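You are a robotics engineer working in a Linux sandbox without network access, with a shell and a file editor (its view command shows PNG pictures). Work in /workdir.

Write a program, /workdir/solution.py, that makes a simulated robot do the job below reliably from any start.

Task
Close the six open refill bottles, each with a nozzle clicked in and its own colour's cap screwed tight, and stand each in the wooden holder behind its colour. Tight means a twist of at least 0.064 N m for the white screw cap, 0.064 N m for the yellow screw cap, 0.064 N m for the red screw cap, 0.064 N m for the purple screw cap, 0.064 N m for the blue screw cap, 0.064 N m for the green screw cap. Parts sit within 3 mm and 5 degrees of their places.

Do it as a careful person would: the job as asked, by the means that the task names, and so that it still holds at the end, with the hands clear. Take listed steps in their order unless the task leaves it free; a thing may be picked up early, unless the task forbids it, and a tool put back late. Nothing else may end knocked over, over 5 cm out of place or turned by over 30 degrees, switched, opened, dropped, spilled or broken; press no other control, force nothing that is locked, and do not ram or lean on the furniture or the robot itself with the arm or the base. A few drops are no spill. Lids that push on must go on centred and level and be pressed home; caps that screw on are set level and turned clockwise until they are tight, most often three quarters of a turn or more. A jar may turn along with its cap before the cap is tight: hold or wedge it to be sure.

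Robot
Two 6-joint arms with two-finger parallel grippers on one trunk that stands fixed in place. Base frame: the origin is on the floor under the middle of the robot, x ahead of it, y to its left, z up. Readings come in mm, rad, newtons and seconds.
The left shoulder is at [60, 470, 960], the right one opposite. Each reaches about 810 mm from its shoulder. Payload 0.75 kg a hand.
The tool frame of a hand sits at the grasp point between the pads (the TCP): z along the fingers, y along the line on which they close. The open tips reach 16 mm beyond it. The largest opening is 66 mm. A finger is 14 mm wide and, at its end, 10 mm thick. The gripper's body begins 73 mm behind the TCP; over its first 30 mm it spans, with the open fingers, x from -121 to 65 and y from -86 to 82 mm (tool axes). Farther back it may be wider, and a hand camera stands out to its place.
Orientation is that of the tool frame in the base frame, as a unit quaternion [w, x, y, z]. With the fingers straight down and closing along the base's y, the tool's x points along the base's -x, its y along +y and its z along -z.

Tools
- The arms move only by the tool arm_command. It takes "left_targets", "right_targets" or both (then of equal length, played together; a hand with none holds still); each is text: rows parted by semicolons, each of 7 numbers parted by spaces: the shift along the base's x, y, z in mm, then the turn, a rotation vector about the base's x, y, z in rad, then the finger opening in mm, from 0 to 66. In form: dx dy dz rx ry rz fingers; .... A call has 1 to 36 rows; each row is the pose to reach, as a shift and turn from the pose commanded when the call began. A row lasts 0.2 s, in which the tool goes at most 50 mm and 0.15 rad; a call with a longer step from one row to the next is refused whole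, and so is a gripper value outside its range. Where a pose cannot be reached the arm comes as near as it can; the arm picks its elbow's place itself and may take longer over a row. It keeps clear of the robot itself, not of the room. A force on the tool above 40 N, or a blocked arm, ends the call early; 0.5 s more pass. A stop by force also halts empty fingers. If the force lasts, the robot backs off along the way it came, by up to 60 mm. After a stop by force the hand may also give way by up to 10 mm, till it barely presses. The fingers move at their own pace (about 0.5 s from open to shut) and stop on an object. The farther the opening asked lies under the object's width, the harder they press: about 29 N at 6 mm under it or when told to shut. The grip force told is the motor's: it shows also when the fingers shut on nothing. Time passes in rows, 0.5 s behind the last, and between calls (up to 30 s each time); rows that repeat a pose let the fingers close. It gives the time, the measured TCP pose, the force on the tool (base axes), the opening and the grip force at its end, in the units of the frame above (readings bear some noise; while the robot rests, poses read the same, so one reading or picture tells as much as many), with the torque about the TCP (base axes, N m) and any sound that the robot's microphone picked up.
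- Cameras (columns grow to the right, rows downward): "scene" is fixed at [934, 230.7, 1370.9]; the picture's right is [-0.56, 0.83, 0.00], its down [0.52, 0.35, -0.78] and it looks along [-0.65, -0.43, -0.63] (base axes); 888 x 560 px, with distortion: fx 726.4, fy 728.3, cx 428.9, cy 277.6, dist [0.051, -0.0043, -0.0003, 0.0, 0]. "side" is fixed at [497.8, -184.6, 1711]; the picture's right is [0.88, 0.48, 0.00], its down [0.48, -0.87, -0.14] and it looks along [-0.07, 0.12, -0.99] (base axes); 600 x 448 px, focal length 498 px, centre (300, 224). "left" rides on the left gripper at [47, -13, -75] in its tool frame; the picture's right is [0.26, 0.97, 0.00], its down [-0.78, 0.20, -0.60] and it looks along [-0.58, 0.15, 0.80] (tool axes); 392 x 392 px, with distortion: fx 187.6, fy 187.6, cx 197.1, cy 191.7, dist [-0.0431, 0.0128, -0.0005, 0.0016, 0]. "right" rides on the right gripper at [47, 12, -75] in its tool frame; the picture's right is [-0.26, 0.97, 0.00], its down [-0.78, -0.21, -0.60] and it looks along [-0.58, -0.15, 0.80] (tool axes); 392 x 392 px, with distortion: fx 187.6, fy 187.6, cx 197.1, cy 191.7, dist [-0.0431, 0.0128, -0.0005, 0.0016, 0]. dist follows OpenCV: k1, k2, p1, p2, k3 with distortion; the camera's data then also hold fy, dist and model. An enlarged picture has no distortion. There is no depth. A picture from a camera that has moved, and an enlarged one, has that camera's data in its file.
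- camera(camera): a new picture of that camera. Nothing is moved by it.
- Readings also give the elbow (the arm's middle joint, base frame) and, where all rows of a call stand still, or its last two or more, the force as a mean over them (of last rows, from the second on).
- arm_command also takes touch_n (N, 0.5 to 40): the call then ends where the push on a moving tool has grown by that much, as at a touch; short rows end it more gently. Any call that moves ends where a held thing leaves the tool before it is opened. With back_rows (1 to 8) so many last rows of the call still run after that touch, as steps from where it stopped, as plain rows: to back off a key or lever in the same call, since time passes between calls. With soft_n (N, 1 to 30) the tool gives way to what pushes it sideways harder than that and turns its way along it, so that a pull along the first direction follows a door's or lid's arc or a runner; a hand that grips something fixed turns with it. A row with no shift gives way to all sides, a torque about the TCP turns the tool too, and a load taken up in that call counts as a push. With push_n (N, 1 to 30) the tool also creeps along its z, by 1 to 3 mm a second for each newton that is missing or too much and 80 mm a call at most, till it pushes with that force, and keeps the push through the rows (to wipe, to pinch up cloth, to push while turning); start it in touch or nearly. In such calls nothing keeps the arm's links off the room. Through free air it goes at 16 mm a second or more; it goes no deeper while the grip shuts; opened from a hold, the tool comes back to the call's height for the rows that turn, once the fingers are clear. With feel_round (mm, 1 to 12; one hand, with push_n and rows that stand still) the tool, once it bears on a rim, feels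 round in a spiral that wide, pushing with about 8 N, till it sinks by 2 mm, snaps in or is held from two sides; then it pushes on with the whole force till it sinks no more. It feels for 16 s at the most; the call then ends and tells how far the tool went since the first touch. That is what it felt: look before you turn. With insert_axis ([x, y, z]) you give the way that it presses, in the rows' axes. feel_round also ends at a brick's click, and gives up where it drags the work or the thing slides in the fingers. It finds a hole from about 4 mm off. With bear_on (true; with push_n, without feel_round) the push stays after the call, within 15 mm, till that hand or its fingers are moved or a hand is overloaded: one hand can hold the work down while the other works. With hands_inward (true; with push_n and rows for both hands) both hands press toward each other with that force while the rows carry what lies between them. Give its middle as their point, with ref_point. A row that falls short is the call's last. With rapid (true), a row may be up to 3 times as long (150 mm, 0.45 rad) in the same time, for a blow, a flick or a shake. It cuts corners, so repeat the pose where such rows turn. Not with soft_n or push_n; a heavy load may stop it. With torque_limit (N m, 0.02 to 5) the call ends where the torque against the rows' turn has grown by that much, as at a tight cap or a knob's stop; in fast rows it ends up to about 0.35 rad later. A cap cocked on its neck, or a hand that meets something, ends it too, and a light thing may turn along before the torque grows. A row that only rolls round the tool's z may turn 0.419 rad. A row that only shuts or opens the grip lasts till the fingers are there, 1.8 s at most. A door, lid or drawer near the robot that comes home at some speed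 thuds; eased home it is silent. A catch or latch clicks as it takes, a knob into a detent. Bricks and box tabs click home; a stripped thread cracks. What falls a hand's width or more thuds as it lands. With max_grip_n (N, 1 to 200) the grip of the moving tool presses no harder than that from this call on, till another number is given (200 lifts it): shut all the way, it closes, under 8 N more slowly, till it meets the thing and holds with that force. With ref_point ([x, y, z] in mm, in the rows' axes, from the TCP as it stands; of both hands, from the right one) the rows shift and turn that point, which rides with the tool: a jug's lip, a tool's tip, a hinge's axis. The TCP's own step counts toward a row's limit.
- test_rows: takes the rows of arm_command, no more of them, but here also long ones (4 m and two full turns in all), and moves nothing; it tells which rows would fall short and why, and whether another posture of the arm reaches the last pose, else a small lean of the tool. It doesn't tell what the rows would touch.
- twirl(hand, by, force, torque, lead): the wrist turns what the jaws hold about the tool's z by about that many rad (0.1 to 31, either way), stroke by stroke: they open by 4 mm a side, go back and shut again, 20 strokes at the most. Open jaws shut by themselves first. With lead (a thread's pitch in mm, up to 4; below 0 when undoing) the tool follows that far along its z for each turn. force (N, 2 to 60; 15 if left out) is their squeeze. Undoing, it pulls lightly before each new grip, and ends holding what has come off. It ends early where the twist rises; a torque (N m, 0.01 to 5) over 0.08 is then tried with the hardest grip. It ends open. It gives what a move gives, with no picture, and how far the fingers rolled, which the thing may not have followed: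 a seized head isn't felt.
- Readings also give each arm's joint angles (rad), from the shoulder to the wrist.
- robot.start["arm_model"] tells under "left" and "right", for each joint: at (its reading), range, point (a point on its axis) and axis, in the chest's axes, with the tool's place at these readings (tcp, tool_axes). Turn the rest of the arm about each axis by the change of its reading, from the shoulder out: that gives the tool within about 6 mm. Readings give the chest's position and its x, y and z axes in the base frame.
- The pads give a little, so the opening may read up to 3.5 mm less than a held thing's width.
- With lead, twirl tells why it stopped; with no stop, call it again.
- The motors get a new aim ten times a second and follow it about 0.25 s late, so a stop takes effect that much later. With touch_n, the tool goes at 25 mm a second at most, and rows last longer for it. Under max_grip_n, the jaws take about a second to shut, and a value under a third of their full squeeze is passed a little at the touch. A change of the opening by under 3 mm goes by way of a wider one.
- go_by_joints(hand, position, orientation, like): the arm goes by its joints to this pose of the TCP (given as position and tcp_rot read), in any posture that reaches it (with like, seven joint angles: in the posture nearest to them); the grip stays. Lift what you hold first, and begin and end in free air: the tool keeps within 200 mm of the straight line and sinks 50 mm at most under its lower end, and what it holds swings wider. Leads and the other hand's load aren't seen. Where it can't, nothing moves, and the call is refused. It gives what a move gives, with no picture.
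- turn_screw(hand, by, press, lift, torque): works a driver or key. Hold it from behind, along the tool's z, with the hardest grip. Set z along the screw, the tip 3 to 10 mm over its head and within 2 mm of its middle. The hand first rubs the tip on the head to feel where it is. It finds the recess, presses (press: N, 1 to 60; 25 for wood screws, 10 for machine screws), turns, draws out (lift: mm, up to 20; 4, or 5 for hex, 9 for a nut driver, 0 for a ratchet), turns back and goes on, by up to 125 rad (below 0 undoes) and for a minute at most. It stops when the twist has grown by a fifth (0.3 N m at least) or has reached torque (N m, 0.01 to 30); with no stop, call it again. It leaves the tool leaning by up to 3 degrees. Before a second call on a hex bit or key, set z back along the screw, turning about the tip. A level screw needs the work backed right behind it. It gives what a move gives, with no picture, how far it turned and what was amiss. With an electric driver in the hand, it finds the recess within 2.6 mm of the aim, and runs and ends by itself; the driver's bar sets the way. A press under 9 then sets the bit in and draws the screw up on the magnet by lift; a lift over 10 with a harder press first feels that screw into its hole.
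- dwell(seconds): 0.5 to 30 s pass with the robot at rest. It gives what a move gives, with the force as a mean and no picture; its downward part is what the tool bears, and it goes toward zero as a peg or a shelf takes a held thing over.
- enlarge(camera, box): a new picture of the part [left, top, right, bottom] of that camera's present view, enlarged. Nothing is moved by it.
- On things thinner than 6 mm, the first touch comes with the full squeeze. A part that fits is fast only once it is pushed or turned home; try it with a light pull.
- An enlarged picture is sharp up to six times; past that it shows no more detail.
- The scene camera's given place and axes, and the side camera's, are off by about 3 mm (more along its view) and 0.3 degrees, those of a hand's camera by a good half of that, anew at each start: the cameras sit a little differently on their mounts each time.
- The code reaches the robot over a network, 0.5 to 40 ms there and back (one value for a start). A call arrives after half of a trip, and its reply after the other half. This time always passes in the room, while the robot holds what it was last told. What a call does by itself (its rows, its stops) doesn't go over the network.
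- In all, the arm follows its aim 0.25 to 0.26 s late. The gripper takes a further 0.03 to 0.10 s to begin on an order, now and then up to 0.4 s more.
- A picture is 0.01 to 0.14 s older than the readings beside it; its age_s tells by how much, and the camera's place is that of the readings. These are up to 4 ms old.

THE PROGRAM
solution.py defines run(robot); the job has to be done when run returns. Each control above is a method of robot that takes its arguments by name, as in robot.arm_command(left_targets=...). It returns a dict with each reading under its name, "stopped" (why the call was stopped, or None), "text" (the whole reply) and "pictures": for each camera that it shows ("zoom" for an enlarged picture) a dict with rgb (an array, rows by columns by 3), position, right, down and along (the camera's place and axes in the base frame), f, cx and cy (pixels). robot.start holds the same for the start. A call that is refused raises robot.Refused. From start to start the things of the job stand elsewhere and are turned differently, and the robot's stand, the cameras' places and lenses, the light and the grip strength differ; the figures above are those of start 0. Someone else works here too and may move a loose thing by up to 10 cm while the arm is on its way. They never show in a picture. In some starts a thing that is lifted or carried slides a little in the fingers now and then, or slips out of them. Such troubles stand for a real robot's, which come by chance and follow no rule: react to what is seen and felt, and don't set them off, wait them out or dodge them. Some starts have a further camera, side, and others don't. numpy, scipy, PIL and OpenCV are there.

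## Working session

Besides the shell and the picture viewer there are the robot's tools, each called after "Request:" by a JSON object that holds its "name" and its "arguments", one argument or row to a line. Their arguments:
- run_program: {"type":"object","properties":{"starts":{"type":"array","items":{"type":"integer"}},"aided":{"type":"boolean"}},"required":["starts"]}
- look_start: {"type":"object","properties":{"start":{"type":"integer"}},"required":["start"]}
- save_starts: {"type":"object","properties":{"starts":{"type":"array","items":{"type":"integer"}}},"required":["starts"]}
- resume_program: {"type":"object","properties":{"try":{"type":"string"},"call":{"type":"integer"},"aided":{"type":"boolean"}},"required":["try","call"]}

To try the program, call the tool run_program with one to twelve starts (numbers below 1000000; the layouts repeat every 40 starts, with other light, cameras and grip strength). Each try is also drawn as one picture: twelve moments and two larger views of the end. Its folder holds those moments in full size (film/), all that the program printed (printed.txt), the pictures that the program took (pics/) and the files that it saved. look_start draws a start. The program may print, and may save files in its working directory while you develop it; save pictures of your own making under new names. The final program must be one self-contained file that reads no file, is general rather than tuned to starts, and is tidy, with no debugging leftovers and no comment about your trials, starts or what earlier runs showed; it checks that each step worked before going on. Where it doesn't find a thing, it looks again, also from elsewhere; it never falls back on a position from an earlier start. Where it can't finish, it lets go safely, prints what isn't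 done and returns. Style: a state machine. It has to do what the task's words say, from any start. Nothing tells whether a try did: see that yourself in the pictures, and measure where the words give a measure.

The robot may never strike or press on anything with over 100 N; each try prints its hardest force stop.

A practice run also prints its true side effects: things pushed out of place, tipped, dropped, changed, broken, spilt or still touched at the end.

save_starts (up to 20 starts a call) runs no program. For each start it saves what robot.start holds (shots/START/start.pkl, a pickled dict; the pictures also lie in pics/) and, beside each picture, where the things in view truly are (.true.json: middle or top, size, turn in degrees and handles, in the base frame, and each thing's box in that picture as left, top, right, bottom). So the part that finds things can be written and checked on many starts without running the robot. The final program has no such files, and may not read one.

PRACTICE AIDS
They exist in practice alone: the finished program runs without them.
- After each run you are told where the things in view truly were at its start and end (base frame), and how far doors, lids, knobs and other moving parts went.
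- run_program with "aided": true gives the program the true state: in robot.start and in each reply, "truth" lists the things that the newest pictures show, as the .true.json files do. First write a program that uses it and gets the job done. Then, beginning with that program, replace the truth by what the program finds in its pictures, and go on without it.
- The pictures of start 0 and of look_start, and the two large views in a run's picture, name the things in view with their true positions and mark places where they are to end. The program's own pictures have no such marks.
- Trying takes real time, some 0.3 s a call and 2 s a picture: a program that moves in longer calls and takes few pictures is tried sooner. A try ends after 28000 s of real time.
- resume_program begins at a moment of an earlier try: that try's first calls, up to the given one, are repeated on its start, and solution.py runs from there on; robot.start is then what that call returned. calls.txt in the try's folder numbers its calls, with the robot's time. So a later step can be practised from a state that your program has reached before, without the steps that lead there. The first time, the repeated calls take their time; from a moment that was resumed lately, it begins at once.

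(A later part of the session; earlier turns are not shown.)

View /workdir/view/b.jpg

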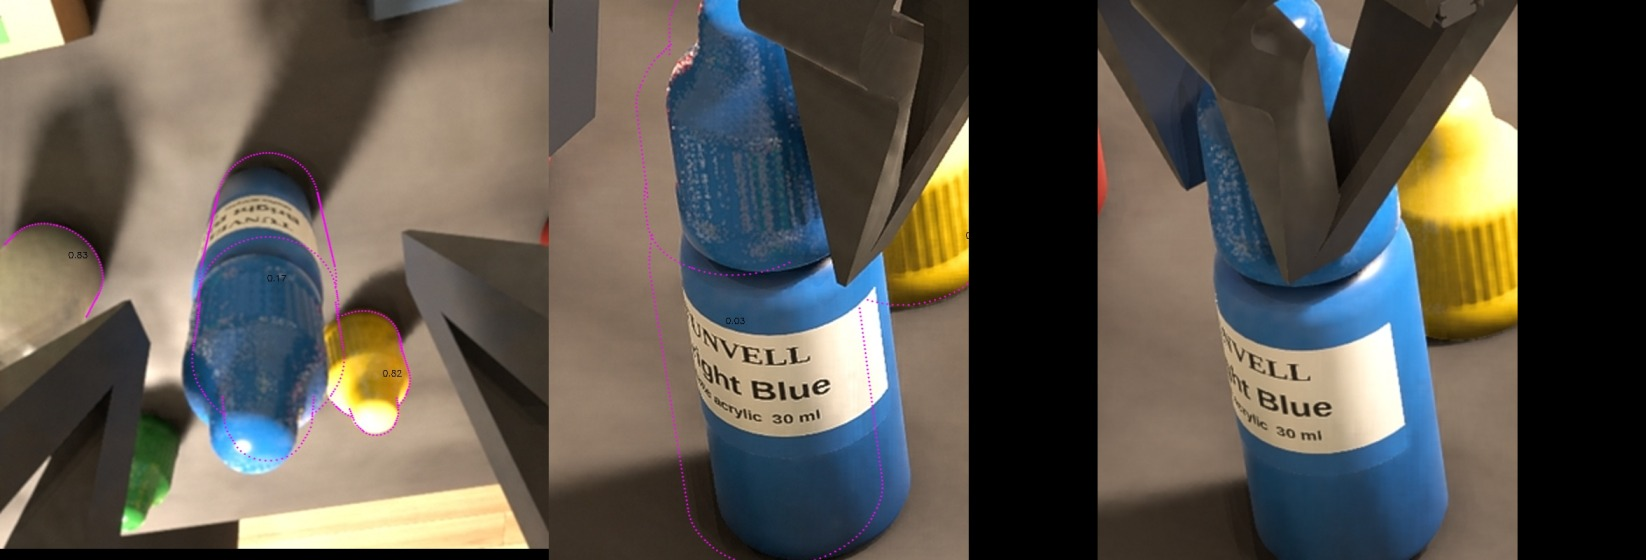

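```bash
cd /workdir; ls; ls src dev runs; wc -l src/*.py dev/*.py; cat src/p1_geometry.py
```

```text
dev
pics
runs
shots
solution.py
src
start0
view
dev:
__pycache__
arm2.py
base.py
build.py
cal.py
cal2.py
cal3.py
dry.py
dv.py
fing.py
id1.py
id2.py
kin.py
lag1.py
meas.py
plot.py
pnp.py
prof.py
sheet.py
side1.py
sol.py
t1.py
unproj.py
vis.py

runs:
003_start0
004_start0
005_start0
006_start0
007_start0
008_start0
008_start2
008_start27
009_start0
010_start0
011_start0
012_start0
013_start0
014_start0
015_start0
016_start0
017_start0
018_start0

src:
p1_geometry.py
p2_shapes.py
p3_belief.py
p4_arm.py
p5_sight.py
   173 src/p1_geometry.py
   133 src/p2_shapes.py
   187 src/p3_belief.py
   157 src/p4_arm.py
   112 src/p5_sight.py
    57 dev/arm2.py
    63 dev/base.py
     3 dev/build.py
    37 dev/cal.py
     9 dev/cal2.py
    40 dev/cal3.py
    35 dev/dry.py
    92 dev/dv.py
    31 dev/fing.py
    15 dev/id1.py
     8 dev/id2.py
    26 dev/kin.py
    17 dev/lag1.py
    35 dev/meas.py
    13 dev/plot.py
    61 dev/pnp.py
    17 dev/prof.py
    17 dev/sheet.py
    10 dev/side1.py
   760 dev/sol.py
    21 dev/t1.py
    25 dev/unproj.py
    94 dev/vis.py
  2248 total
import itertools

import cv2
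import numpy as np
from scipy.spatial import ConvexHull
from scipy.spatial.transform import Rotation

# ---------------------------------------------------------------------------
# Geometry. Lengths are in mm, angles in rad; a pose is (position, axes).
# ---------------------------------------------------------------------------

X, Y, Z = np.eye(3)
DOWN = np.diag([-1.0, 1.0, -1.0])
TABLE = 750.0


def unit(v):
    return v / np.maximum(np.linalg.norm(v, axis=-1, keepdims=True), 1e-12)


def norm(v):
    return np.linalg.norm(v, axis=-1)


def turn(vector):
    """Rotation matrix of a rotation vector."""
    return cv2.Rodrigues(np.array(vector, float))[0]


def turn_of(axes):
    """Rotation vector of a rotation matrix."""
    return Rotation.from_matrix(axes).as_rotvec()


def swing(start, end):
    """The least rotation that takes one direction to another."""
    normal = np.cross(start, end)
    if norm(normal) < 1e-9:
        normal = np.cross(start, [0.6, 0.8, 0.1]) * 1e-9
    return turn(unit(normal) * np.arctan2(norm(normal), start @ end))


def compose(outer, inner):
    return outer[0] + outer[1] @ inner[0], outer[1] @ inner[1]


def invert(pose):
    return -pose[1].T @ pose[0], pose[1].T


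def place(pose, points):
    return points @ pose[1].T + pose[0]


def gap(pose, origin):
    """Shift and turn that lead from origin to pose."""
    return np.r_[pose[0] - origin[0], turn_of(pose[1] @ origin[1].T)]


def shifted(pose, shift):
    return pose[0] + shift, pose[1]


def corners(xs, ys, zs):
    return np.array(list(itertools.product(xs, ys, zs)), float)


class Block:
    """A convex body, given by its corners."""

    def __init__(self, points):
        self.points = np.array(points, float)
        self.planes = np.unique(ConvexHull(self.points).equations.round(5), axis=0)

    def distance(self, points):
        return (points @ self.planes[:, :3].T + self.planes[:, 3]).max(-1)

    def hides(self, points, eye, margin):
        """Which of the points does the body, grown by margin, hide from the eye?"""
        near = self.planes[:, :3] @ eye + self.planes[:, 3] - margin
        rate = (points - eye) @ self.planes[:, :3].T
        cross = -near / np.where(abs(rate) < 1e-9, 1e-9, rate)
        enter = np.where(rate < 0, cross, 0).max(-1)
        return enter < np.where(rate < 0, 1, cross).min(-1).clip(max=1)


# ---------------------------------------------------------------------------
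# The robot's build. Joint angles of the left arm are mirrored to the right's.
# ---------------------------------------------------------------------------

SIDES = ("left", "right")
SHOULDER = {"left": np.array([60.0, 470.0, 960.0]), "right": np.array([60.0, -470.0, 960.0])}
JOINT_SIGN = {"left": np.array([-1, 1, 1, -1, 1, -1]), "right": np.ones(6)}
JOINT_AXES = (Z, Y, Y, Z, Y, Z)
LINKS = np.array([[0, 0, 0], [59.55, 0, 300], [0, 0, 300], [0, 0, 0], [0, 0, 0], [0, 0, 199.7]])
JOINT_LOW = np.array([-3.054, -1.815, 0.035, -3.054, 0.15, -3.054])
JOINT_HIGH = np.array([3.054, 1.222, 3.107, 3.054, 2.199, 3.054])
MASSES = ((1, 0.8, (20, 0, 210)), (2, 0.8, (0, 0, 120)), (3, 0.41, (0, 0, -50)),
          (4, 0.115, (0, 0, 45)), (5, 0.6, (-12, 0, 95)))
OPEN = 66.0

BLADE = Block([[8.5, 0, 15], [-1.7, 0, 15], [8.5, 2, 15], [-1.7, 2, 15],
               [19, 5.5, -39], [19, 24, -39], [-21, 5.5, -39], [-21, 24, -39]])
KNUCKLE = Block([[19, 5.5, -38], [19, 25, -38], [-21, 5.5, -38], [-21, 25, -38],
                 [26, 6.5, -48], [26, 28, -48], [-28, 6.5, -54], [-28, 28, -54],
                 [26, 7, -58], [26, 28, -58], [-19, 8, -73], [-19, 28, -73],
                 [19, 8, -68], [19, 28, -68]])
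PALM = (Block(corners((-30, 30), (-86, 86), (-103, -73))),
        Block(corners((-121, -30), (-35, 35), (-150, -80))),
        Block(corners((-35, 35), (-45, 45), (-230, -103))))
LENS = Block(corners((30, 66), (-30, 30), (-100, -62)))


def chain(side, joints):
    """Poses of the six links, and of the tool."""
    poses, point, axes = [], SHOULDER[side], np.eye(3)
    for angle, axis, link in zip(joints, JOINT_AXES, LINKS):
        axes = axes @ turn(axis * angle)
        poses.append((point, axes))
        point = point + axes @ link
    return poses + [(point, axes)]


def forward(side, joints):
    return chain(side, joints)[-1]


def jacobian(side, joints):
    """Shift and turn of the tool for each joint's turn."""
    *links, (tool, _) = chain(side, joints)
    axes = np.array([link[1] @ axis for link, axis in zip(links, JOINT_AXES)])
    return np.c_[np.cross(axes, tool - np.array([link[0] for link in links])), axes].T


def inverse(side, pose):
    """Joint angles for a tool pose with the elbow up, or None out of reach."""
    wrist = pose[0] - pose[1] @ LINKS[5] - SHOULDER[side]
    upper, fore = norm(LINKS[1]), norm(LINKS[2])
    kink = np.arctan2(LINKS[1, 0], LINKS[1, 2])
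    cosine = (wrist @ wrist - upper ** 2 - fore ** 2) / (2 * upper * fore)
    if abs(cosine) > 1:
        return None
    bend = np.arccos(cosine)
    waist = np.arctan2(wrist[1], wrist[0])
    lean = (np.arctan2(norm(wrist[:2]), wrist[2]) - kink
            - np.arctan2(fore * np.sin(bend), upper + fore * cosine))
    rest = (turn(Z * waist) @ turn(Y * (lean + bend + kink))).T @ pose[1]
    return np.array([waist, lean, bend + kink, np.arctan2(rest[1, 2], rest[0, 2]),
                     np.arccos(np.clip(rest[2, 2], -1, 1)), np.arctan2(rest[2, 1], -rest[2, 0])])


def gravity_torque(side, joints):
    links = chain(side, joints)
    torque = np.zeros(6)
    for index, mass, centre in MASSES:
        point = place(links[index], np.array(centre, float))
        for joint in range(1, index + 1):
            origin, axes = links[joint]
            axis, lever = axes @ JOINT_AXES[joint], point - origin
            torque[joint] += 9.81e-3 * mass * (lever[0] * axis[1] - lever[1] * axis[0])
    return torque


def finger_parts(opening):
    """The fingers' bodies, each with its (mirrored) pose in the tool frame."""
    return [(block, (Y * sign * opening / 2, np.diag([1.0, sign, 1.0])))
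            for sign in (-1, 1) for block in (BLADE, KNUCKLE)]


def hand_parts(opening):
    return finger_parts(opening) + [(block, (np.zeros(3), np.eye(3))) for block in PALM]
```

```bash
cd /workdir; cat src/p2_shapes.py src/p3_belief.py
```

```text
# ---------------------------------------------------------------------------
# The shapes of the job's things. Each stands on its origin, z up.
# ---------------------------------------------------------------------------

class Lathe:
    """A solid of revolution: (radius, height) pairs from foot to top."""

    def __init__(self, profile, rings=()):
        self.profile = np.array(profile, float)
        self.rings = rings
        self.radius, self.top = self.profile.max(0)
        self.middle = Z * (self.profile[0, 1] + self.top) / 2
        self.extent = np.hypot(self.radius, self.top - self.middle[2])
        self.heights = np.maximum.accumulate(self.profile[:, 1]) + np.arange(len(profile)) * 1e-6

    def radius_at(self, height):
        return np.interp(height, self.heights, self.profile[:, 0], 0, 0)

    def hides(self, points, eye, margin=-0.25):
        """Which of the points does the solid, grown by margin, hide from the eye?"""
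        rays = unit(eye - points)
        nearest = ((self.middle - points) * rays).sum(1)
        steps = (nearest[:, None] + np.linspace(-1, 1, 48) * self.extent).clip(min=0.8)
        probes = points[:, None] + rays[:, None] * steps[..., None]
        height = probes[..., 2]
        within = np.hypot(probes[..., 0], probes[..., 1]) < self.radius_at(height) + margin
        return (within & (height > self.heights[0] + 0.25) & (height < self.top - 0.25)).any(1)

    def outline(self, eye, step):
        """Points, tangents and outward normals of the edges that the eye sees."""
        profile, away, bearing = self.profile, norm(eye[:2]) + 1e-6, np.arctan2(eye[1], eye[0])
        runs = np.diff(profile, axis=0)
        along = unit(runs)
        normals = np.c_[along[:, 1], -along[:, 0]]
        rows = []

        def add(at, angles, tangent, normal):
            rows.append(np.column_stack(np.broadcast_arrays(at[0], at[1], angles, *tangent, *normal)))

        def circle(radius):
            count = max(8, int(2 * np.pi * radius / step))
            return (np.arange(count) + 0.5) * 2 * np.pi / count

        for i, (radius, height) in enumerate(profile[:-1]):
            if normals[i, 0] > 1e-3:
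                cosine = (radius - normals[i, 1] * (eye[2] - height) / normals[i, 0]) / away
                if abs(cosine) < 1:
                    count = max(1, round(norm(runs[i]) / step))
                    at = profile[i] + np.outer((np.arange(count) + 0.5) / count, runs[i])
                    for sign in (-1, 1):
                        add(at.T, sign * np.arccos(cosine), (*along[i], 0), normals[i])
            if i and along[i - 1] @ normals[i] > 0:
                angles = circle(radius)
                facing = [n[0] * (away * np.cos(angles) - radius) + n[1] * (eye[2] - height) > 0
                          for n in normals[i - 1:i + 1]]
                add(profile[i], angles[facing[0] != facing[1]], (0, 0, 1), normals[i - 1] + normals[i])
        for ring in self.rings:
            if eye[2] > ring[1]:
                add(ring, circle(ring[0]), (0, 0, 1), (-1, 0))
        radius, height, angle, out, up, around, normal_out, normal_up = np.concatenate(rows).T
        radial = np.c_[np.cos(angle + bearing), np.sin(angle + bearing), 0 * angle]
        points = radial * radius[:, None] + np.outer(height, Z)
        tangents = radial * out[:, None] + np.outer(up, Z) + np.cross(Z, radial) * around[:, None]
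        normals = radial * normal_out[:, None] + np.outer(normal_up, Z)
        seen = ~self.hides(points, eye)
        return points[seen], tangents[seen], normals[seen]

    def balls(self):
        """Centres and radii of balls that fill the solid, for clearance checks."""
        heights = np.arange(self.heights[0] + 2, self.top, 3.0)
        radii = np.minimum(self.radius_at(heights), self.top - heights + 1)
        return np.outer(heights, Z), radii


class Rack:
    """The holder: x points from its labels to its holes, y along it."""
    half = np.array([27.0, 138.0, 0.0])
    top = 24.0
    floor = 5.0
    holes = np.c_[np.full(6, 6.0), (np.arange(6) - 2.5) * 45, np.full(6, 24.0)]
    hole_radius = 16.2
    labels = holes - X * 25.1
    label_half = np.array([5.6, 15.0, 0.0])
    middle = Z * 12
    extent = 142.0
    block = Block(corners((-27, 27), (-138, 138), (0, 24)))

    def hides(self, points, eye, margin=-0.25):
        return self.block.hides(points, eye, margin)

    def outline(self, eye, step):
        """Points, tangents and normals of the rims of the top, the labels and the holes."""
        rows = []
        for centre, half in [(Z * self.top, self.half)] + [(at, self.label_half) for at in self.labels]:
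            for normal, tangent in ((X, Y), (-X, Y), (Y, X), (-Y, X)):
                length = half @ tangent - 1.5
                for run in np.linspace(-length, length, max(2, int(length / step))):
                    rows.append([centre + normal * half + tangent * run, tangent, normal])
        for angle in np.linspace(0, 2 * np.pi, max(12, int(80 / step)), endpoint=False):
            radial = np.array([np.cos(angle), np.sin(angle), 0])
            rows += [[hole + radial * self.hole_radius, np.cross(Z, radial), -radial] for hole in self.holes]
        return np.array(rows).transpose(1, 0, 2)

    def balls(self):
        centres = corners(np.linspace(-23, 23, 7), np.linspace(-134, 134, 35), (20,))
        return centres, np.full(len(centres), 4.5)


BODY = [[0, 0], [12, 0], [13.4, 0.7], [14, 2], [14, 49.3], [13.4, 52.5], [11, 54.9], [8, 55.9], [7.45, 56.5]]
NECK = [[7.45, 70]]
PLUG = [[0, 0], [4.4, 0], [5.5, 2.5], [5.5, 7.2]]
SPOUT = [[7.4, 7.2], [7.4, 9.2], [5.9, 9.3], [5.9, 17.8], [2.3, 22], [1.25, 30.7], [0, 30.7]]
SHELL = [[12.3, 0], [13.3, 1.2], [13.2, 5], [12.7, 5.5], [12.3, 22], [11.2, 24.5], [6.9, 30],
         [6.2, 36], [4.9, 39], [0, 40.3]]
MOUTH = 70.0
NOZZLE_SEAT = MOUTH - 7.2
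CAP_SEAT = 56.7
NOZZLE_FOOT = TABLE + 5


def raised(profile, height):
    return [[radius, z + height] for radius, z in profile]


BOTTLE = Lathe(BODY + NECK + [[0, MOUTH]], rings=[(5.6, MOUTH), BODY[-1]])
NOZZLE = Lathe(PLUG + SPOUT)
RACKED_NOZZLE = Lathe([[0, 7.2]] + SPOUT)
CAP = Lathe([[0, 0]] + SHELL)
PLUGGED_BOTTLE = Lathe(BODY + NECK + raised(SPOUT[1:], NOZZLE_SEAT), rings=[BODY[-1]])
CLOSED_BOTTLE = Lathe(BODY[:-1] + raised(SHELL, CAP_SEAT))
HOLDER = Rack()


# ---------------------------------------------------------------------------
# What is known of the world: one Kalman filter over the arms' reading errors,
# the cameras' mounts and the poses of the things, fed by outlines in pictures.
# ---------------------------------------------------------------------------

class Belief:
    """The filter's mean and covariance, handed out in slices."""

    def __init__(self):
        self.mean, self.cov = np.zeros(0), np.zeros((0, 0))

    def claim(self, count):
        start = len(self.mean)
        self.mean, self.cov = np.pad(self.mean, (0, count)), np.pad(self.cov, (0, count))
        return slice(start, start + count)

    def restart(self, part, sigma):
        self.mean[part] = self.cov[part] = self.cov[:, part] = 0
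        self.loosen(part, sigma)

    def loosen(self, part, sigma):
        self.cov[part, part] += np.diag(np.square(sigma))

    def fade(self, part, sigma, keep):
        self.mean[part] *= keep
        self.cov[part] *= keep
        self.cov[:, part] *= keep
        self.loosen(part, np.multiply(sigma, np.sqrt(1 - keep ** 2)))


def spread(shift, angle):
    return np.r_[np.broadcast_to(shift, 3), np.broadcast_to(angle, 3)]


def carried(slope, lever):
    """The slope of a pose, carried over to a point that is fixed to it."""
    return np.r_[slope[:3] + np.cross(slope[3:].T, lever).T, slope[3:]]


class Frame:
    """An uncertain pose, in the base frame or riding on a parent."""

    def __init__(self, belief, pose, sigma, parent=None):
        self.belief, self.part = belief, belief.claim(6)
        self.restart(pose, sigma, parent)

    def restart(self, pose, sigma, parent=None):
        self.origin, self.parent = pose, parent
        self.belief.restart(self.part, sigma)

    def local(self):
        error = self.belief.mean[self.part]
        return self.origin[0] + error[:3], turn(error[3:]) @ self.origin[1]

    def pose(self):
        return compose(self.parent.pose(), self.local()) if self.parent else self.local()

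    def slope(self):
        """How the pose in the base frame changes with the filter's state."""
        slope, axes = np.zeros((6, len(self.belief.mean))), np.eye(3)
        if self.parent:
            axes = self.parent.pose()[1]
            slope = carried(self.parent.slope(), axes @ self.local()[0])
        slope[:, self.part] = np.kron(np.eye(2), axes)
        return slope

    def hand_over(self, parent, sigma):
        """From now on ride on another parent (None: rest in the room)."""
        belief, pose, slope = self.belief, self.pose(), self.slope()
        if parent:
            outer = parent.pose()
            slope = np.kron(np.eye(2), outer[1].T) @ (slope - carried(parent.slope(), pose[0] - outer[0]))
            pose = compose(invert(outer), pose)
        cross = slope @ belief.cov
        belief.cov[self.part], belief.cov[:, self.part] = cross, cross.T
        belief.cov[self.part, self.part] = cross @ slope.T
        belief.mean[self.part] = 0
        belief.loosen(self.part, sigma)
        self.origin, self.parent = pose, parent


class Thing(Frame):
    def __init__(self, belief, kind, colour, shape, pose, sigma):
        super().__init__(belief, pose, sigma)
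        self.kind, self.colour, self.shape = kind, colour, shape

    def __str__(self):
        return self.kind if self.kind in ("nozzle", "holder") else f"{self.colour} {self.kind}"

    def middle(self):
        return place(self.pose(), self.shape.middle)


class View:
    """A picture with its camera."""

    def __init__(self, picture, camera):
        self.camera, self.rgb = camera, np.ascontiguousarray(picture["rgb"])
        self.size = np.array(self.rgb.shape[1::-1])
        self.focal = np.array([picture["f"], picture.get("fy", picture["f"])], float)
        self.centre = np.array([picture["cx"], picture["cy"]], float) - 0.5
        self.lens = np.array(picture.get("dist", np.zeros(5)), float)
        self.smooth = cv2.GaussianBlur(self.rgb.astype(np.float32), (0, 0), 0.7)
        self.aim()

    def aim(self):
        self.eye, self.axes = self.camera.pose()

    def pixels(self, points):
        local = (points - self.eye) @ self.axes
        depth = np.maximum(local[..., 2], 1.0)
        u, v = local[..., 0] / depth, local[..., 1] / depth
        if self.lens.any():
            k1, k2, p1, p2, k3 = self.lens
            r2 = np.minimum(u * u + v * v, 3)
            gain = 1 + r2 * (k1 + r2 * (k2 + r2 * k3))
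            u, v = (u * gain + 2 * p1 * u * v + p2 * (r2 + 2 * u * u),
                    v * gain + p1 * (r2 + 2 * v * v) + 2 * p2 * u * v)
        return np.stack([u, v], -1) * self.focal + self.centre

    def scale(self, point):
        """Pixels to a millimetre at a point."""
        return self.focal[0] / max((point - self.eye) @ self.axes[:, 2], 1.0)

    def contains(self, pixels, margin=3):
        return ((pixels > margin) & (pixels < self.size - 1 - margin)).all(-1)

    def sample(self, pixels, image=None):
        return cv2.remap(self.smooth if image is None else image, pixels.astype(np.float32), None,
                         cv2.INTER_LINEAR, borderMode=cv2.BORDER_REPLICATE)

    def edges(self, pixels, normals, reach):
        """Offset and strength of the likeliest edge along each normal."""
        steps = np.arange(-np.ceil(reach) - 1.5, np.ceil(reach) + 1.6, 0.5)
        line = self.sample(pixels[:, None] + normals[:, None] * steps[:, None])
        contrast, steps = norm(line[:, 4:] - line[:, :-4]), steps[2:-2]
        before, here, after = contrast[:, :-2], contrast[:, 1:-1], contrast[:, 2:]
        peak = (here >= after) & (here > before)
        best = np.argmax(np.sqrt(here) * peak * np.exp(-0.5 * (steps[1:-1] / reach) ** 2), 1)
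        before, here, after, peak = (a[np.arange(len(best)), best] for a in (before, here, after, peak))
        nudge = 0.25 * (before - after) / np.minimum(before - 2 * here + after, -1e-6)
        return steps[1:-1][best] + nudge * peak, here * peak


class Trace:
    """The visible part of a thing's outline in one view."""

    def __init__(self, view, thing, screens):
        self.view, self.thing, pose = view, thing, thing.pose()
        self.scale = view.scale(thing.middle())
        step = max(0.8, 2.5 / self.scale)
        points, tangents, normals = thing.shape.outline(place(invert(pose), view.eye), step)
        world = place(pose, points)
        pixels = view.pixels(world)
        seen = view.contains(pixels)
        for shape, at, margin in screens:
            if seen.any():
                back = invert(at)
                seen[seen] = ~shape.hides(place(back, world[seen]), place(back, view.eye), margin)
        self.share, self.points = seen.mean(), points[seen]
        world, pixels = world[seen], pixels[seen]
        run = unit(view.pixels(world + 0.1 * tangents[seen] @ pose[1].T) - pixels)
        across = run[:, ::-1] * [1, -1]
        outward = view.pixels(world + 0.1 * normals[seen] @ pose[1].T) - pixels
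        self.normals = across * np.where((outward * across).sum(1) < 0, -1, 1)[:, None]
        rates = np.stack([view.pixels(world + 0.05 * axis) - pixels for axis in np.eye(3)], -1) / 0.05
        self.rates = rates.mean(0) if len(rates) else None
        rates = np.einsum("ni,nij->nj", self.normals, rates)
        self.rows = np.c_[rates, np.cross(world - pose[0], rates)]
        self.slope = thing.slope() - carried(view.camera.slope(), pose[0] - view.eye)

    def pixels(self):
        return self.view.pixels(place(self.thing.pose(), self.points))

    def doubt(self, cov):
        """Standard deviation of the outline's place in the picture, in pixels."""
        local = self.slope @ cov @ self.slope.T
        return np.sqrt(np.einsum("ni,ij,nj->n", self.rows, local, self.rows).max())

    def evidence(self, offsets, weights):
        """Information on the filter's state from outline offsets that share a common error."""
        matrix, vector = self.rows.T @ (self.rows * weights[:, None]), self.rows.T @ (weights * offsets)
        common = np.diag(spread(0.08 + 0.15 / self.scale, 0.003) ** 2)
        damp = np.linalg.inv(np.eye(6) + matrix @ common)
        return self.slope.T @ damp @ matrix @ self.slope, self.slope.T @ damp @ vector
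```

```bash
cd /workdir; cat src/p4_arm.py src/p5_sight.py
```

```text
# ---------------------------------------------------------------------------
# An arm: its readings, their errors, and moves that allow for soft joints.
# ---------------------------------------------------------------------------

SOFTNESS = np.array([3.0, 2.3, 2.1, 20.0, 6.0, 20.0]) * 1e-3
FRICTION = np.array([2.0, 5.0, 4.0, 2.5, 3.0, 3.0]) * 1e-3
LOAD_FRICTION = np.array([0, 1.2, 0, 0, 0, 0]) * 1e-3
ERROR_PRIOR = np.r_[0.05, 0.03, 0.03, 0.05, 0.05, 0.05, 9, 9, 4, 0.012, 0.012, 0.012]
SLACK = spread(0.5, 0.002)


class Trouble(Exception):
    """A step did not work out."""


def camera_pose(picture):
    axes = np.c_[picture["right"], picture["down"], picture["along"]]
    return np.array(picture["position"], float), Rotation.from_matrix(axes).as_matrix()


class Arm:
    def __init__(self, robot, side, belief):
        self.robot, self.side, self.belief = robot, side, belief
        self.errors, self.slack = belief.claim(12), belief.claim(6)
        belief.restart(self.errors, ERROR_PRIOR)
        belief.restart(self.slack, SLACK)
        self.joints = None
        self.read(robot.start)
        self.mount = compose(invert(forward(side, self.joints)), camera_pose(robot.start["pictures"][side]))
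        self.camera = Frame(belief, self.mount, spread(1.2, 0.003), self)
        self.command, self.heading, self.opening = self.joints + self.lag(self.joints, 0), np.zeros(6), OPEN

    def read(self, reply):
        side = self.side
        w, *xyz = reply[side + "_tcp_rot"]
        pose = np.array(reply[side + "_position"], float), Rotation.from_quat([*xyz, w]).as_matrix()
        joints = np.delete(reply[side + "_joint angles"], 2) * JOINT_SIGN[side]
        weights = 1 / spread(0.08, 0.0007)
        matrix = np.r_[jacobian(side, joints) * weights[:, None], np.eye(6) / 0.0006]
        misfit = np.r_[gap(pose, forward(side, joints)) * weights, np.zeros(6)]
        joints = joints + np.linalg.lstsq(matrix, misfit, rcond=None)[0]
        if self.joints is not None:
            self.belief.fade(self.slack, SLACK, np.exp(-norm(joints - self.joints) / 1.5))
        self.joints, self.stopped = joints, reply.get("stopped")
        self.force, self.moment = np.array(reply[side + "_force"]), np.array(reply[side + "_moment"])
        self.width, self.squeeze = reply[side + "_grip_width"], reply[side + "_grasp_force"]

    def sighted(self, picture):
        """A hand picture tells where the arm was when it was taken."""
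        joints = inverse(self.side, compose(camera_pose(picture), invert(self.mount)))
        if joints is not None and abs(joints - self.joints).max() < 0.02:
            self.joints = joints

    def footing(self):
        """The true pose of the frame in which the readings are reckoned."""
        errors = self.belief.mean[self.errors]
        axes = turn(errors[9:])
        return SHOULDER[self.side] + errors[6:9] - axes @ SHOULDER[self.side], axes

    def pose(self, joints=None):
        """Where the tool truly is at these joint readings."""
        joints = self.joints if joints is None else joints
        slack = self.belief.mean[self.slack]
        point, axes = compose(self.footing(), forward(self.side, joints + self.belief.mean[self.errors][:6]))
        return point + slack[:3], turn(slack[3:]) @ axes

    def slope(self):
        slope = np.zeros((6, len(self.belief.mean)))
        by_joints = jacobian(self.side, self.joints + self.belief.mean[self.errors][:6])
        by_footing = carried(np.eye(6), self.pose()[0] - SHOULDER[self.side])
        slope[:, self.errors] = np.c_[np.kron(np.eye(2), self.footing()[1]) @ by_joints, by_footing]
        slope[:, self.slack] = np.eye(6)
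        return slope

    def solve(self, pose, margin=0.1):
        """The joint readings at which the tool truly has this pose, or None."""
        slack = self.belief.mean[self.slack]
        pose = compose(invert(self.footing()), (pose[0] - slack[:3], turn(-slack[3:]) @ pose[1]))
        joints = inverse(self.side, pose)
        if joints is None:
            return None
        joints = joints - self.belief.mean[self.errors][:6]
        fits = (joints > JOINT_LOW + margin).all() and (joints < JOINT_HIGH - margin).all()
        return joints if fits and joints[2] > 0.3 + margin else None

    def lag(self, joints, heading):
        """How far the command must lead joints that move this way."""
        torque = gravity_torque(self.side, joints)
        return -SOFTNESS * torque + heading * (FRICTION + LOAD_FRICTION * abs(torque))

    def send(self, commands, opening=None, **options):
        """Play joint commands as rows; tells whether they ran to their end."""
        self.opening = self.opening if opening is None else opening
        for first in range(0, len(commands), 36):
            origin, batch = forward(self.side, self.command), commands[first:first + 36]
            rows = "; ".join(" ".join(f"{value:.5f}" for value in (*gap(forward(self.side, joints), origin),
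                                                                   self.opening)) for joints in batch)
            reply = self.robot.arm_command(**{self.side + "_targets": rows}, **options)
            self.read(reply)
            self.command = batch[-1]
            if self.stopped or abs(self.command - self.lag(self.joints, 0) - self.joints).max() > 0.12:
                self.command, self.heading = self.joints + self.lag(self.joints, 0), np.zeros(6)
                return False
        return True

    def divide(self, start, end, pace, spin):
        """Joint commands from start to end in steps that a row can take."""
        for count in itertools.count(1):
            steps = np.linspace(start, end, count + 1)
            poses = [forward(self.side, joints) for joints in steps]
            gaps = np.array([gap(b, a) for a, b in zip(poses, poses[1:])])
            if norm(gaps[:, :3]).max() < pace and norm(gaps[:, 3:]).max() < spin:
                return list(steps[1:])

    def follow(self, path, opening=None, pace=40.0, spin=0.13, **options):
        """Lead the joints through these readings, ahead by their sag and friction."""
        start = last = self.joints
        commands, offset = [self.command], self.command - start - self.lag(start, self.heading)
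        for joints in path:
            change = joints - last
            wanted = np.sign(change) * np.where(abs(change) > 0.01, 1.0, 0.8)
            reverses = (abs(change) > 5e-4) & (wanted * (wanted - self.heading) > 0)
            self.heading, last = np.where(reverses, wanted, self.heading), joints
            commands += self.divide(commands[-1], joints + offset + self.lag(joints, self.heading), pace, spin)
        done = self.send(commands[1:], opening, **options)
        moved = (self.joints - start) * self.heading > 5e-4
        self.heading = np.where(moved, np.sign(self.heading), self.heading)
        return done

    def grip(self, opening, **options):
        return self.send([self.command], opening, **options)

    def line(self, pose):
        """Joint readings along the straight way to a pose."""
        start = self.pose()
        way = gap(pose, start)
        count = int(max(norm(way[:3]) / 30, norm(way[3:]) / 0.11)) + 1
        path = [self.solve((start[0] + way[:3] * part, turn(way[3:] * part) @ start[1]), 0.0)
                for part in np.linspace(0, 1, count + 1)[1:]]
        if any(joints is None for joints in path):
            raise Trouble(f"the {self.side} arm cannot reach that far")
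        return path

    def glide(self, pose, **options):
        return self.follow(self.line(pose), **options)

    def settle(self, pose, tolerance, tries=5):
        """Glide to a pose and correct until the tool is within the tolerance."""
        for _ in range(tries):
            if not self.glide(pose):
                return False
            miss = gap(self.pose(), pose)
            if norm(miss[:3] * [1, 1, 0.6]) < tolerance and norm(miss[3:]) < 0.015:
                break
        return True


class World:
    """The arms, the cameras and the things, kept up to date from pictures."""

    def __init__(self, robot):
        self.robot, self.belief, self.things = robot, Belief(), []
        self.arms = {side: Arm(robot, side, self.belief) for side in SIDES}
        self.cameras = {side: arm.camera for side, arm in self.arms.items()}
        self.lenses = {}
        for name, picture in robot.start["pictures"].items():
            if name not in SIDES:
                self.cameras[name] = Frame(self.belief, camera_pose(picture), spread(3.5, 0.005))
            self.lenses[name] = View(picture, self.cameras[name])

    def add(self, kind, colour, shape, pose, sigma):
        self.things.append(Thing(self.belief, kind, colour, shape, pose, sigma))
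        return self.things[-1]

    def picture(self, name, centre=None, radius=None):
        """A new view from a camera: the whole, or enlarged round a point."""
        if centre is None:
            picture = self.robot.camera(camera=name)["pictures"][name]
        else:
            lens = self.lenses[name]
            lens.aim()
            half = lens.size * np.clip(radius * lens.scale(centre) / lens.size[1], 1 / 12, 0.49)
            middle = np.clip(lens.pixels(centre), half, lens.size - half)
            box = [round(value) for value in np.r_[middle - half, middle + half]]
            picture = self.robot.enlarge(camera=name, box=box)["pictures"]["zoom"]
        if name in SIDES:
            self.arms[name].sighted(picture)
        return View(picture, self.cameras[name])

    def screens(self, view, thing):
        """Whatever may stand between a camera and a thing."""
        middle, found = thing.middle(), []
        ray = unit(middle - view.eye)
        for other in self.things:
            offset = other.middle() - view.eye
            if other is not thing and norm(np.cross(offset, ray)) < 1.3 * (other.shape.extent + thing.shape.extent):
                found.append((other.shape, other.pose(), -0.25 if other.shape is HOLDER else 0.5))
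        for arm in self.arms.values():
            tool, own = arm.pose(), arm.camera is view.camera
            if norm(np.cross(tool[0] - view.eye, ray)) < 250 + thing.shape.extent:
                parts = finger_parts(arm.width) if own else hand_parts(arm.width)
                found += [(block, compose(tool, at), 1.0 if own else 3.0) for block, at in parts]
        return found

    def traces(self, view, things):
        view.aim()
        found = []
        for thing in things:
            middle = thing.middle()
            ahead = (middle - view.eye) @ view.axes[:, 2] > 0.5 * norm(middle - view.eye)
            if ahead and view.contains(view.pixels(middle), -thing.shape.extent * view.scale(middle)):
                trace = Trace(view, thing, self.screens(view, thing))
                if len(trace.points) >= 8 and trace.share > 0.15:
                    found.append(trace)
        return found

    def adjust(self, prior, findings):
        """One step of the iterated filter; returns the covariance that it would leave."""
        belief, count = self.belief, len(prior)
        matrix, vector = np.zeros((count, count)), np.zeros(count)
        for trace, offsets, weights in findings:
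            more_matrix, more_vector = trace.evidence(offsets, weights)
            matrix, vector = matrix + more_matrix, vector + more_vector
        cov = np.linalg.solve(np.eye(count) + belief.cov @ matrix, belief.cov)
        belief.mean[:] = prior + cov @ (vector + matrix @ (belief.mean - prior))
        return (cov + cov.T) / 2

    def observe(self, view, things=None):
        """Fit the things' outlines to a view; returns how well each one fits."""
        prior, cov = self.belief.mean.copy(), self.belief.cov
        traces = self.traces(view, things or self.things)
        if not traces:
            return {}
        doubt = np.median([trace.doubt(cov) for trace in traces])
        if doubt > 1.5:
            shift = best_shift(view, traces, int(min(3 * doubt, 45)))
            self.adjust(prior, [(t, t.normals @ shift, np.ones(len(t.points))) for t in traces])
        fits = {}
        for reaches in ((8, 6, 5), (4, 3, 3), (2, 2, 2)) if doubt > 1.5 else ((4, 3, 3), (2, 2, 2)):
            traces = self.traces(view, [trace.thing for trace in traces])
            for reach in reaches:
                view.aim()
                findings = []
                for trace in traces:
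                    scale = max(1.0, trace.scale / 3)
                    offsets, strength = view.edges(trace.pixels(), trace.normals, reach * scale)
                    weights = np.minimum(strength / 40, 1) / (1 + (offsets / (0.3 * reach * scale)) ** 2)
                    fits[trace.thing] = np.mean((abs(offsets) < 0.9 * scale) & (strength > 12))
                    if reach > 2 or fits[trace.thing] > 0.45:
                        findings.append((trace, offsets, weights / scale ** 2))
                cov = self.adjust(prior, findings)
        self.belief.cov = cov
        view.aim()
        return fits


def best_shift(view, traces, reach):
    """The shift in the picture that lays the outlines on the strongest edges."""
    soft = cv2.GaussianBlur(view.smooth, (0, 0), 1.2)
    border = ((reach, reach), (reach, reach), (0, 0))
    slopes = [np.pad(cv2.Sobel(soft, -1, 1 - k, k) / 8, border) for k in (0, 1)]
    score = 0
    for trace in traces:
        for (u, v), normal in zip(np.round(trace.pixels()).astype(int), trace.normals.astype(np.float32)):
            window = np.s_[v:v + 2 * reach + 1, u:u + 2 * reach + 1]
            score = score + np.minimum(norm(slopes[0][window] * normal[0] + slopes[1][window] * normal[1]), 12)
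    return np.array(np.unravel_index(np.argmax(score), score.shape))[::-1] - reach
```

```bash
cd /workdir; cat dev/dv.py dev/build.py dev/dry.py
```

```text
"""development helpers"""
import sys,pickle,time,json,os
sys.path.insert(0,'/workdir/dev')
from sol import *
np.set_printoptions(precision=2,suppress=True,linewidth=200)
def from_truth(W,truth,sig=0.5):
    for t in truth:
        n=t['name'].split();c=np.array(t['centre'])
        if 'holder' in n: W.add('holder',None,HOLDER,(np.r_[c[:2],TABLE],turn(Z*np.radians(t['yaw']+90))),spread([sig,sig,0],[0,0,.01]))
        elif t['tilt']>2: continue
        elif 'nozzle' in n: W.add('nozzle','white',RACKED_NOZZLE,(np.r_[c[:2],NOZZLE_FOOT],np.eye(3)),spread([sig,sig,0.3],0))
        else: W.add(n[-1],n[0],BOTTLE if n[-1]=='bottle' else CAP,(np.r_[c[:2],TABLE],np.eye(3)),spread([sig,sig,0],0))
def draw(W,view,s=2,things=None,fits=None):
    im=cv2.resize(view.rgb[...,::-1],None,fx=s,fy=s,interpolation=cv2.INTER_CUBIC)
    for t in W.traces(view,things or W.things):
        for u in t.pixels(): cv2.circle(im,tuple(np.round(((u+0.5)*s-0.5)*8).astype(int).tolist()),6,(255,0,255),-1,cv2.LINE_AA,3)
        if fits and t.thing in fits: cv2.putText(im,'%.2f'%fits[t.thing],tuple((t.pixels().mean(0)*s).astype(int).tolist()),0,0.4,(0,0,0),1)
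    return im
def tile(ims,cols,out,scale=1):
    h=max(i.shape[0] for i in ims);w=max(i.shape[1] for i in ims);rows=(len(ims)+cols-1)//cols
    S=np.zeros((rows*h,cols*w,3),np.uint8)
    for k,i in enumerate(ims): S[k//cols*h:k//cols*h+i.shape[0],k%cols*w:k%cols*w+i.shape[1]]=i
    if scale!=1: S=cv2.resize(S,None,fx=scale,fy=scale,interpolation=cv2.INTER_AREA)
    cv2.imwrite(out,S,[cv2.IMWRITE_JPEG_QUALITY,92])
class Fake:
    def __init__(s,start): s.start=start
class Log:
    """Wraps the robot; keeps every call and reply."""
    def __init__(s,robot,n=0): s._r=robot; s.start=robot.start; s.Refused=robot.Refused; s.calls=[('start',{},robot.start)]; s.n=n; s.last=robot.start
    def __getattr__(s,n):
        f=getattr(s._r,n)
        def g(**kw):
            r=f(**kw); s.calls.append((n,kw,r)); s.n+=1
            if 'clock' in r: s.last=r
            return r
        return g
    def note(s,**kw): s.calls.append(('note',kw,{}))
    def save(s): pickle.dump(s.calls,open('log.pkl','wb'))
class _P(pickle.Pickler):
    def persistent_id(s,o):
        if isinstance(o,Log): return 'robot'
        if isinstance(o,(Lathe,Rack)):
            import sol
            for k,v in vars(sol).items():
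                if v is o: return k
class _U(pickle.Unpickler):
    def persistent_load(s,i):
        import sol
        return s.robot if i=='robot' else getattr(sol,i)
def checkpoint(robot,obj,name):
    _P(open(f'ck_{name}.pkl','wb')).dump((robot.n,obj)); print('CK',name,'call',robot.n)
def restore(robot,run,name):
    u=_U(open(f'/workdir/runs/{run}/ck_{name}.pkl','rb')); u.robot=robot; robot.n,obj=u.load(); return obj
def upright(az,tilt=0,roll=0): return turn(Z*az)@turn(-Y*tilt)@DOWN@turn(Z*roll)
def extra(r): return [l for l in r['text'].split('\n') if not l.startswith(('left_','right_','clock','chest')) and 'allow' not in l]
def show(A,tag,ref=None):
    p=A.pose(); g=gap(p,ref) if ref else None
    print(tag,'t',A.robot.last['clock'],'p',p[0] if g is None else (g[:3],np.degrees(g[3:])),'lag',((A.command-A.joints-A.lag(A.joints,0))*1000).round(0),'f',A.force,'m',A.moment,'w',A.width,A.squeeze,A.stopped or '',extra(A.robot.last) or '')
def harness(main):
    def run(robot):
        robot=Log(robot)
        try: main(robot)
        finally: robot.save()
    return run
def find(W,kind,colour=None,near=None):
    c=[t for t in W.things if t.kind==kind and colour in (None,t.colour)]
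    return min(c,key=lambda t:norm(t.pose()[0][:2]-near)) if near is not None else c[0]
def snap(W,cam,thing=None,rad=45,things=None,name=None,centre=None):
    v=W.picture(cam) if thing is None else W.picture(cam,thing.middle() if centre is None else centre,rad); f=W.observe(v,things)
    if name: cv2.imwrite(name+'.jpg',draw(W,v,2,fits=f))
    return f
def tool_for(A,T,origin,tool_axes):
    """tool pose, near tool_axes, that has the held thing T upright at origin"""
    p,R=T.local(); axes=swing(tool_axes@R[:,2],Z)@tool_axes
    return origin-axes@p,axes
COMP=np.array([3.0,2.6,3.8,20,8,0])*1e-3
def hybrid(A,C,centre,force,droll,rows=1,dz=0,gain=0.6):
    J=jacobian(A.side,A.joints); p,R=C.pose(); e=(centre-p)*[1,1,0]*gain
    tilt=np.cross(R[:,2],Z)*0.3
    d=np.linalg.solve(J,np.r_[e+Z*dz,tilt])+COMP*(J[:3].T@(Z*-(force-A.force[2])*0.8))/1000
    d[5]=droll
    return A.send([A.command+d*(i+1)/rows for i in range(rows)])
def hybrid(A,C,centre,force,droll,rows=1,dz=0,gain=0.6):
    J=jacobian(A.side,A.joints); p,R=C.pose(); e=(centre-p)*[1,1,0]*gain
    tilt=np.cross(R[:,2],Z)*0.3
    d=np.linalg.solve(J,np.r_[e+Z*dz,tilt])+COMP*(J[:3].T@(Z*-(force-A.force[2])*0.8))/1000
    d[5]=droll
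    return A.send(A.divide(A.command,A.command+d,40,0.14))
def tru(robot,name):
    r=[c[2] for c in robot.calls if 'truth' in c[2]][-1]
    t=[t for t in r['truth'] if name in t['name']]
    return (t[0]['centre'],t[0]['yaw'],t[0]['tilt']) if t else None
import glob
s=''.join(open(f).read() for f in sorted(glob.glob('/workdir/src/p*.py')))
open('/workdir/dev/sol.py','w').write(s.rstrip('\n')+'\n')
"""python3 dry.py [run call]: runs solution.py on an ideal robot that sees nothing"""
from dv import *
import runpy,copy
class Dry:
    class Refused(Exception): pass
    def __init__(s,start):
        s.start=start; s.q={k:np.delete(start[k+'_joint angles'],2)*JOINT_SIGN[k] for k in SIDES}; s.w={k:66 for k in SIDES}; s.t=0
        s.s0=pickle.load(open('/workdir/shots/0/start.pkl','rb'))
        s.mount={k:compose(invert(forward(k,np.delete(s.s0[k+'_joint angles'],2)*JOINT_SIGN[k])),camera_pose(s.s0['pictures'][k])) for k in SIDES}
    def reply(s):
        r=dict(stopped=None,text='',clock=s.t)
        for k in SIDES:
            p,R=forward(k,s.q[k]); x=Rotation.from_matrix(R).as_quat()
            r.update({k+'_position':p,k+'_tcp_rot':[x[3],*x[:3]],k+'_force':[0,0,0],k+'_moment':[0,0,0],k+'_grip_width':s.w[k],k+'_grasp_force':0,k+'_joint angles':np.insert(s.q[k]*JOINT_SIGN[k],2,0)})
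        return r
    def arm_command(s,**kw):
        for k in SIDES:
            if k+'_targets' in kw:
                rows=np.array([r.split() for r in kw[k+'_targets'].split(';')],float); p,R=forward(k,s.q[k])
                q=inverse(k,(p+rows[-1,:3],turn(rows[-1,3:6])@R)); s.q[k]=q if q is not None else s.q[k]; s.w[k]=rows[-1,6]; s.t+=0.2*len(rows)+0.5
        return s.reply()
    def camera(s,camera):
        pic=dict(s.s0['pictures'][camera]); pic['rgb']=pic['rgb']*0
        if camera in SIDES:
            p,R=compose(forward(camera,s.q[camera]),s.mount[camera]); pic.update(position=p,right=R[:,0],down=R[:,1],along=R[:,2])
        return dict(pictures={camera:pic})
    def enlarge(s,camera,box): return dict(pictures=dict(zoom=s.camera(camera)['pictures'][camera]))
    def dwell(s,seconds): return s.reply()
if __name__=='__main__':
    start=pickle.load(open('/workdir/runs/009_start0/log.pkl','rb'))[0][2]
    if len(sys.argv)>1:
        C=[c for c in pickle.load(open(f'/workdir/runs/{sys.argv[1]}/log.pkl','rb')) if c[0]!='note']
        n=int(sys.argv[2]) if len(sys.argv)>2 else len(C)
        start=[c[2] for c in C[:n+1] if 'clock' in c[2]][-1]
    os.makedirs('/tmp/dry',exist_ok=True); os.chdir('/tmp/dry'); runpy.run_path('/workdir/solution.py')['run'](Dry(start)); print('DRY OK')
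```

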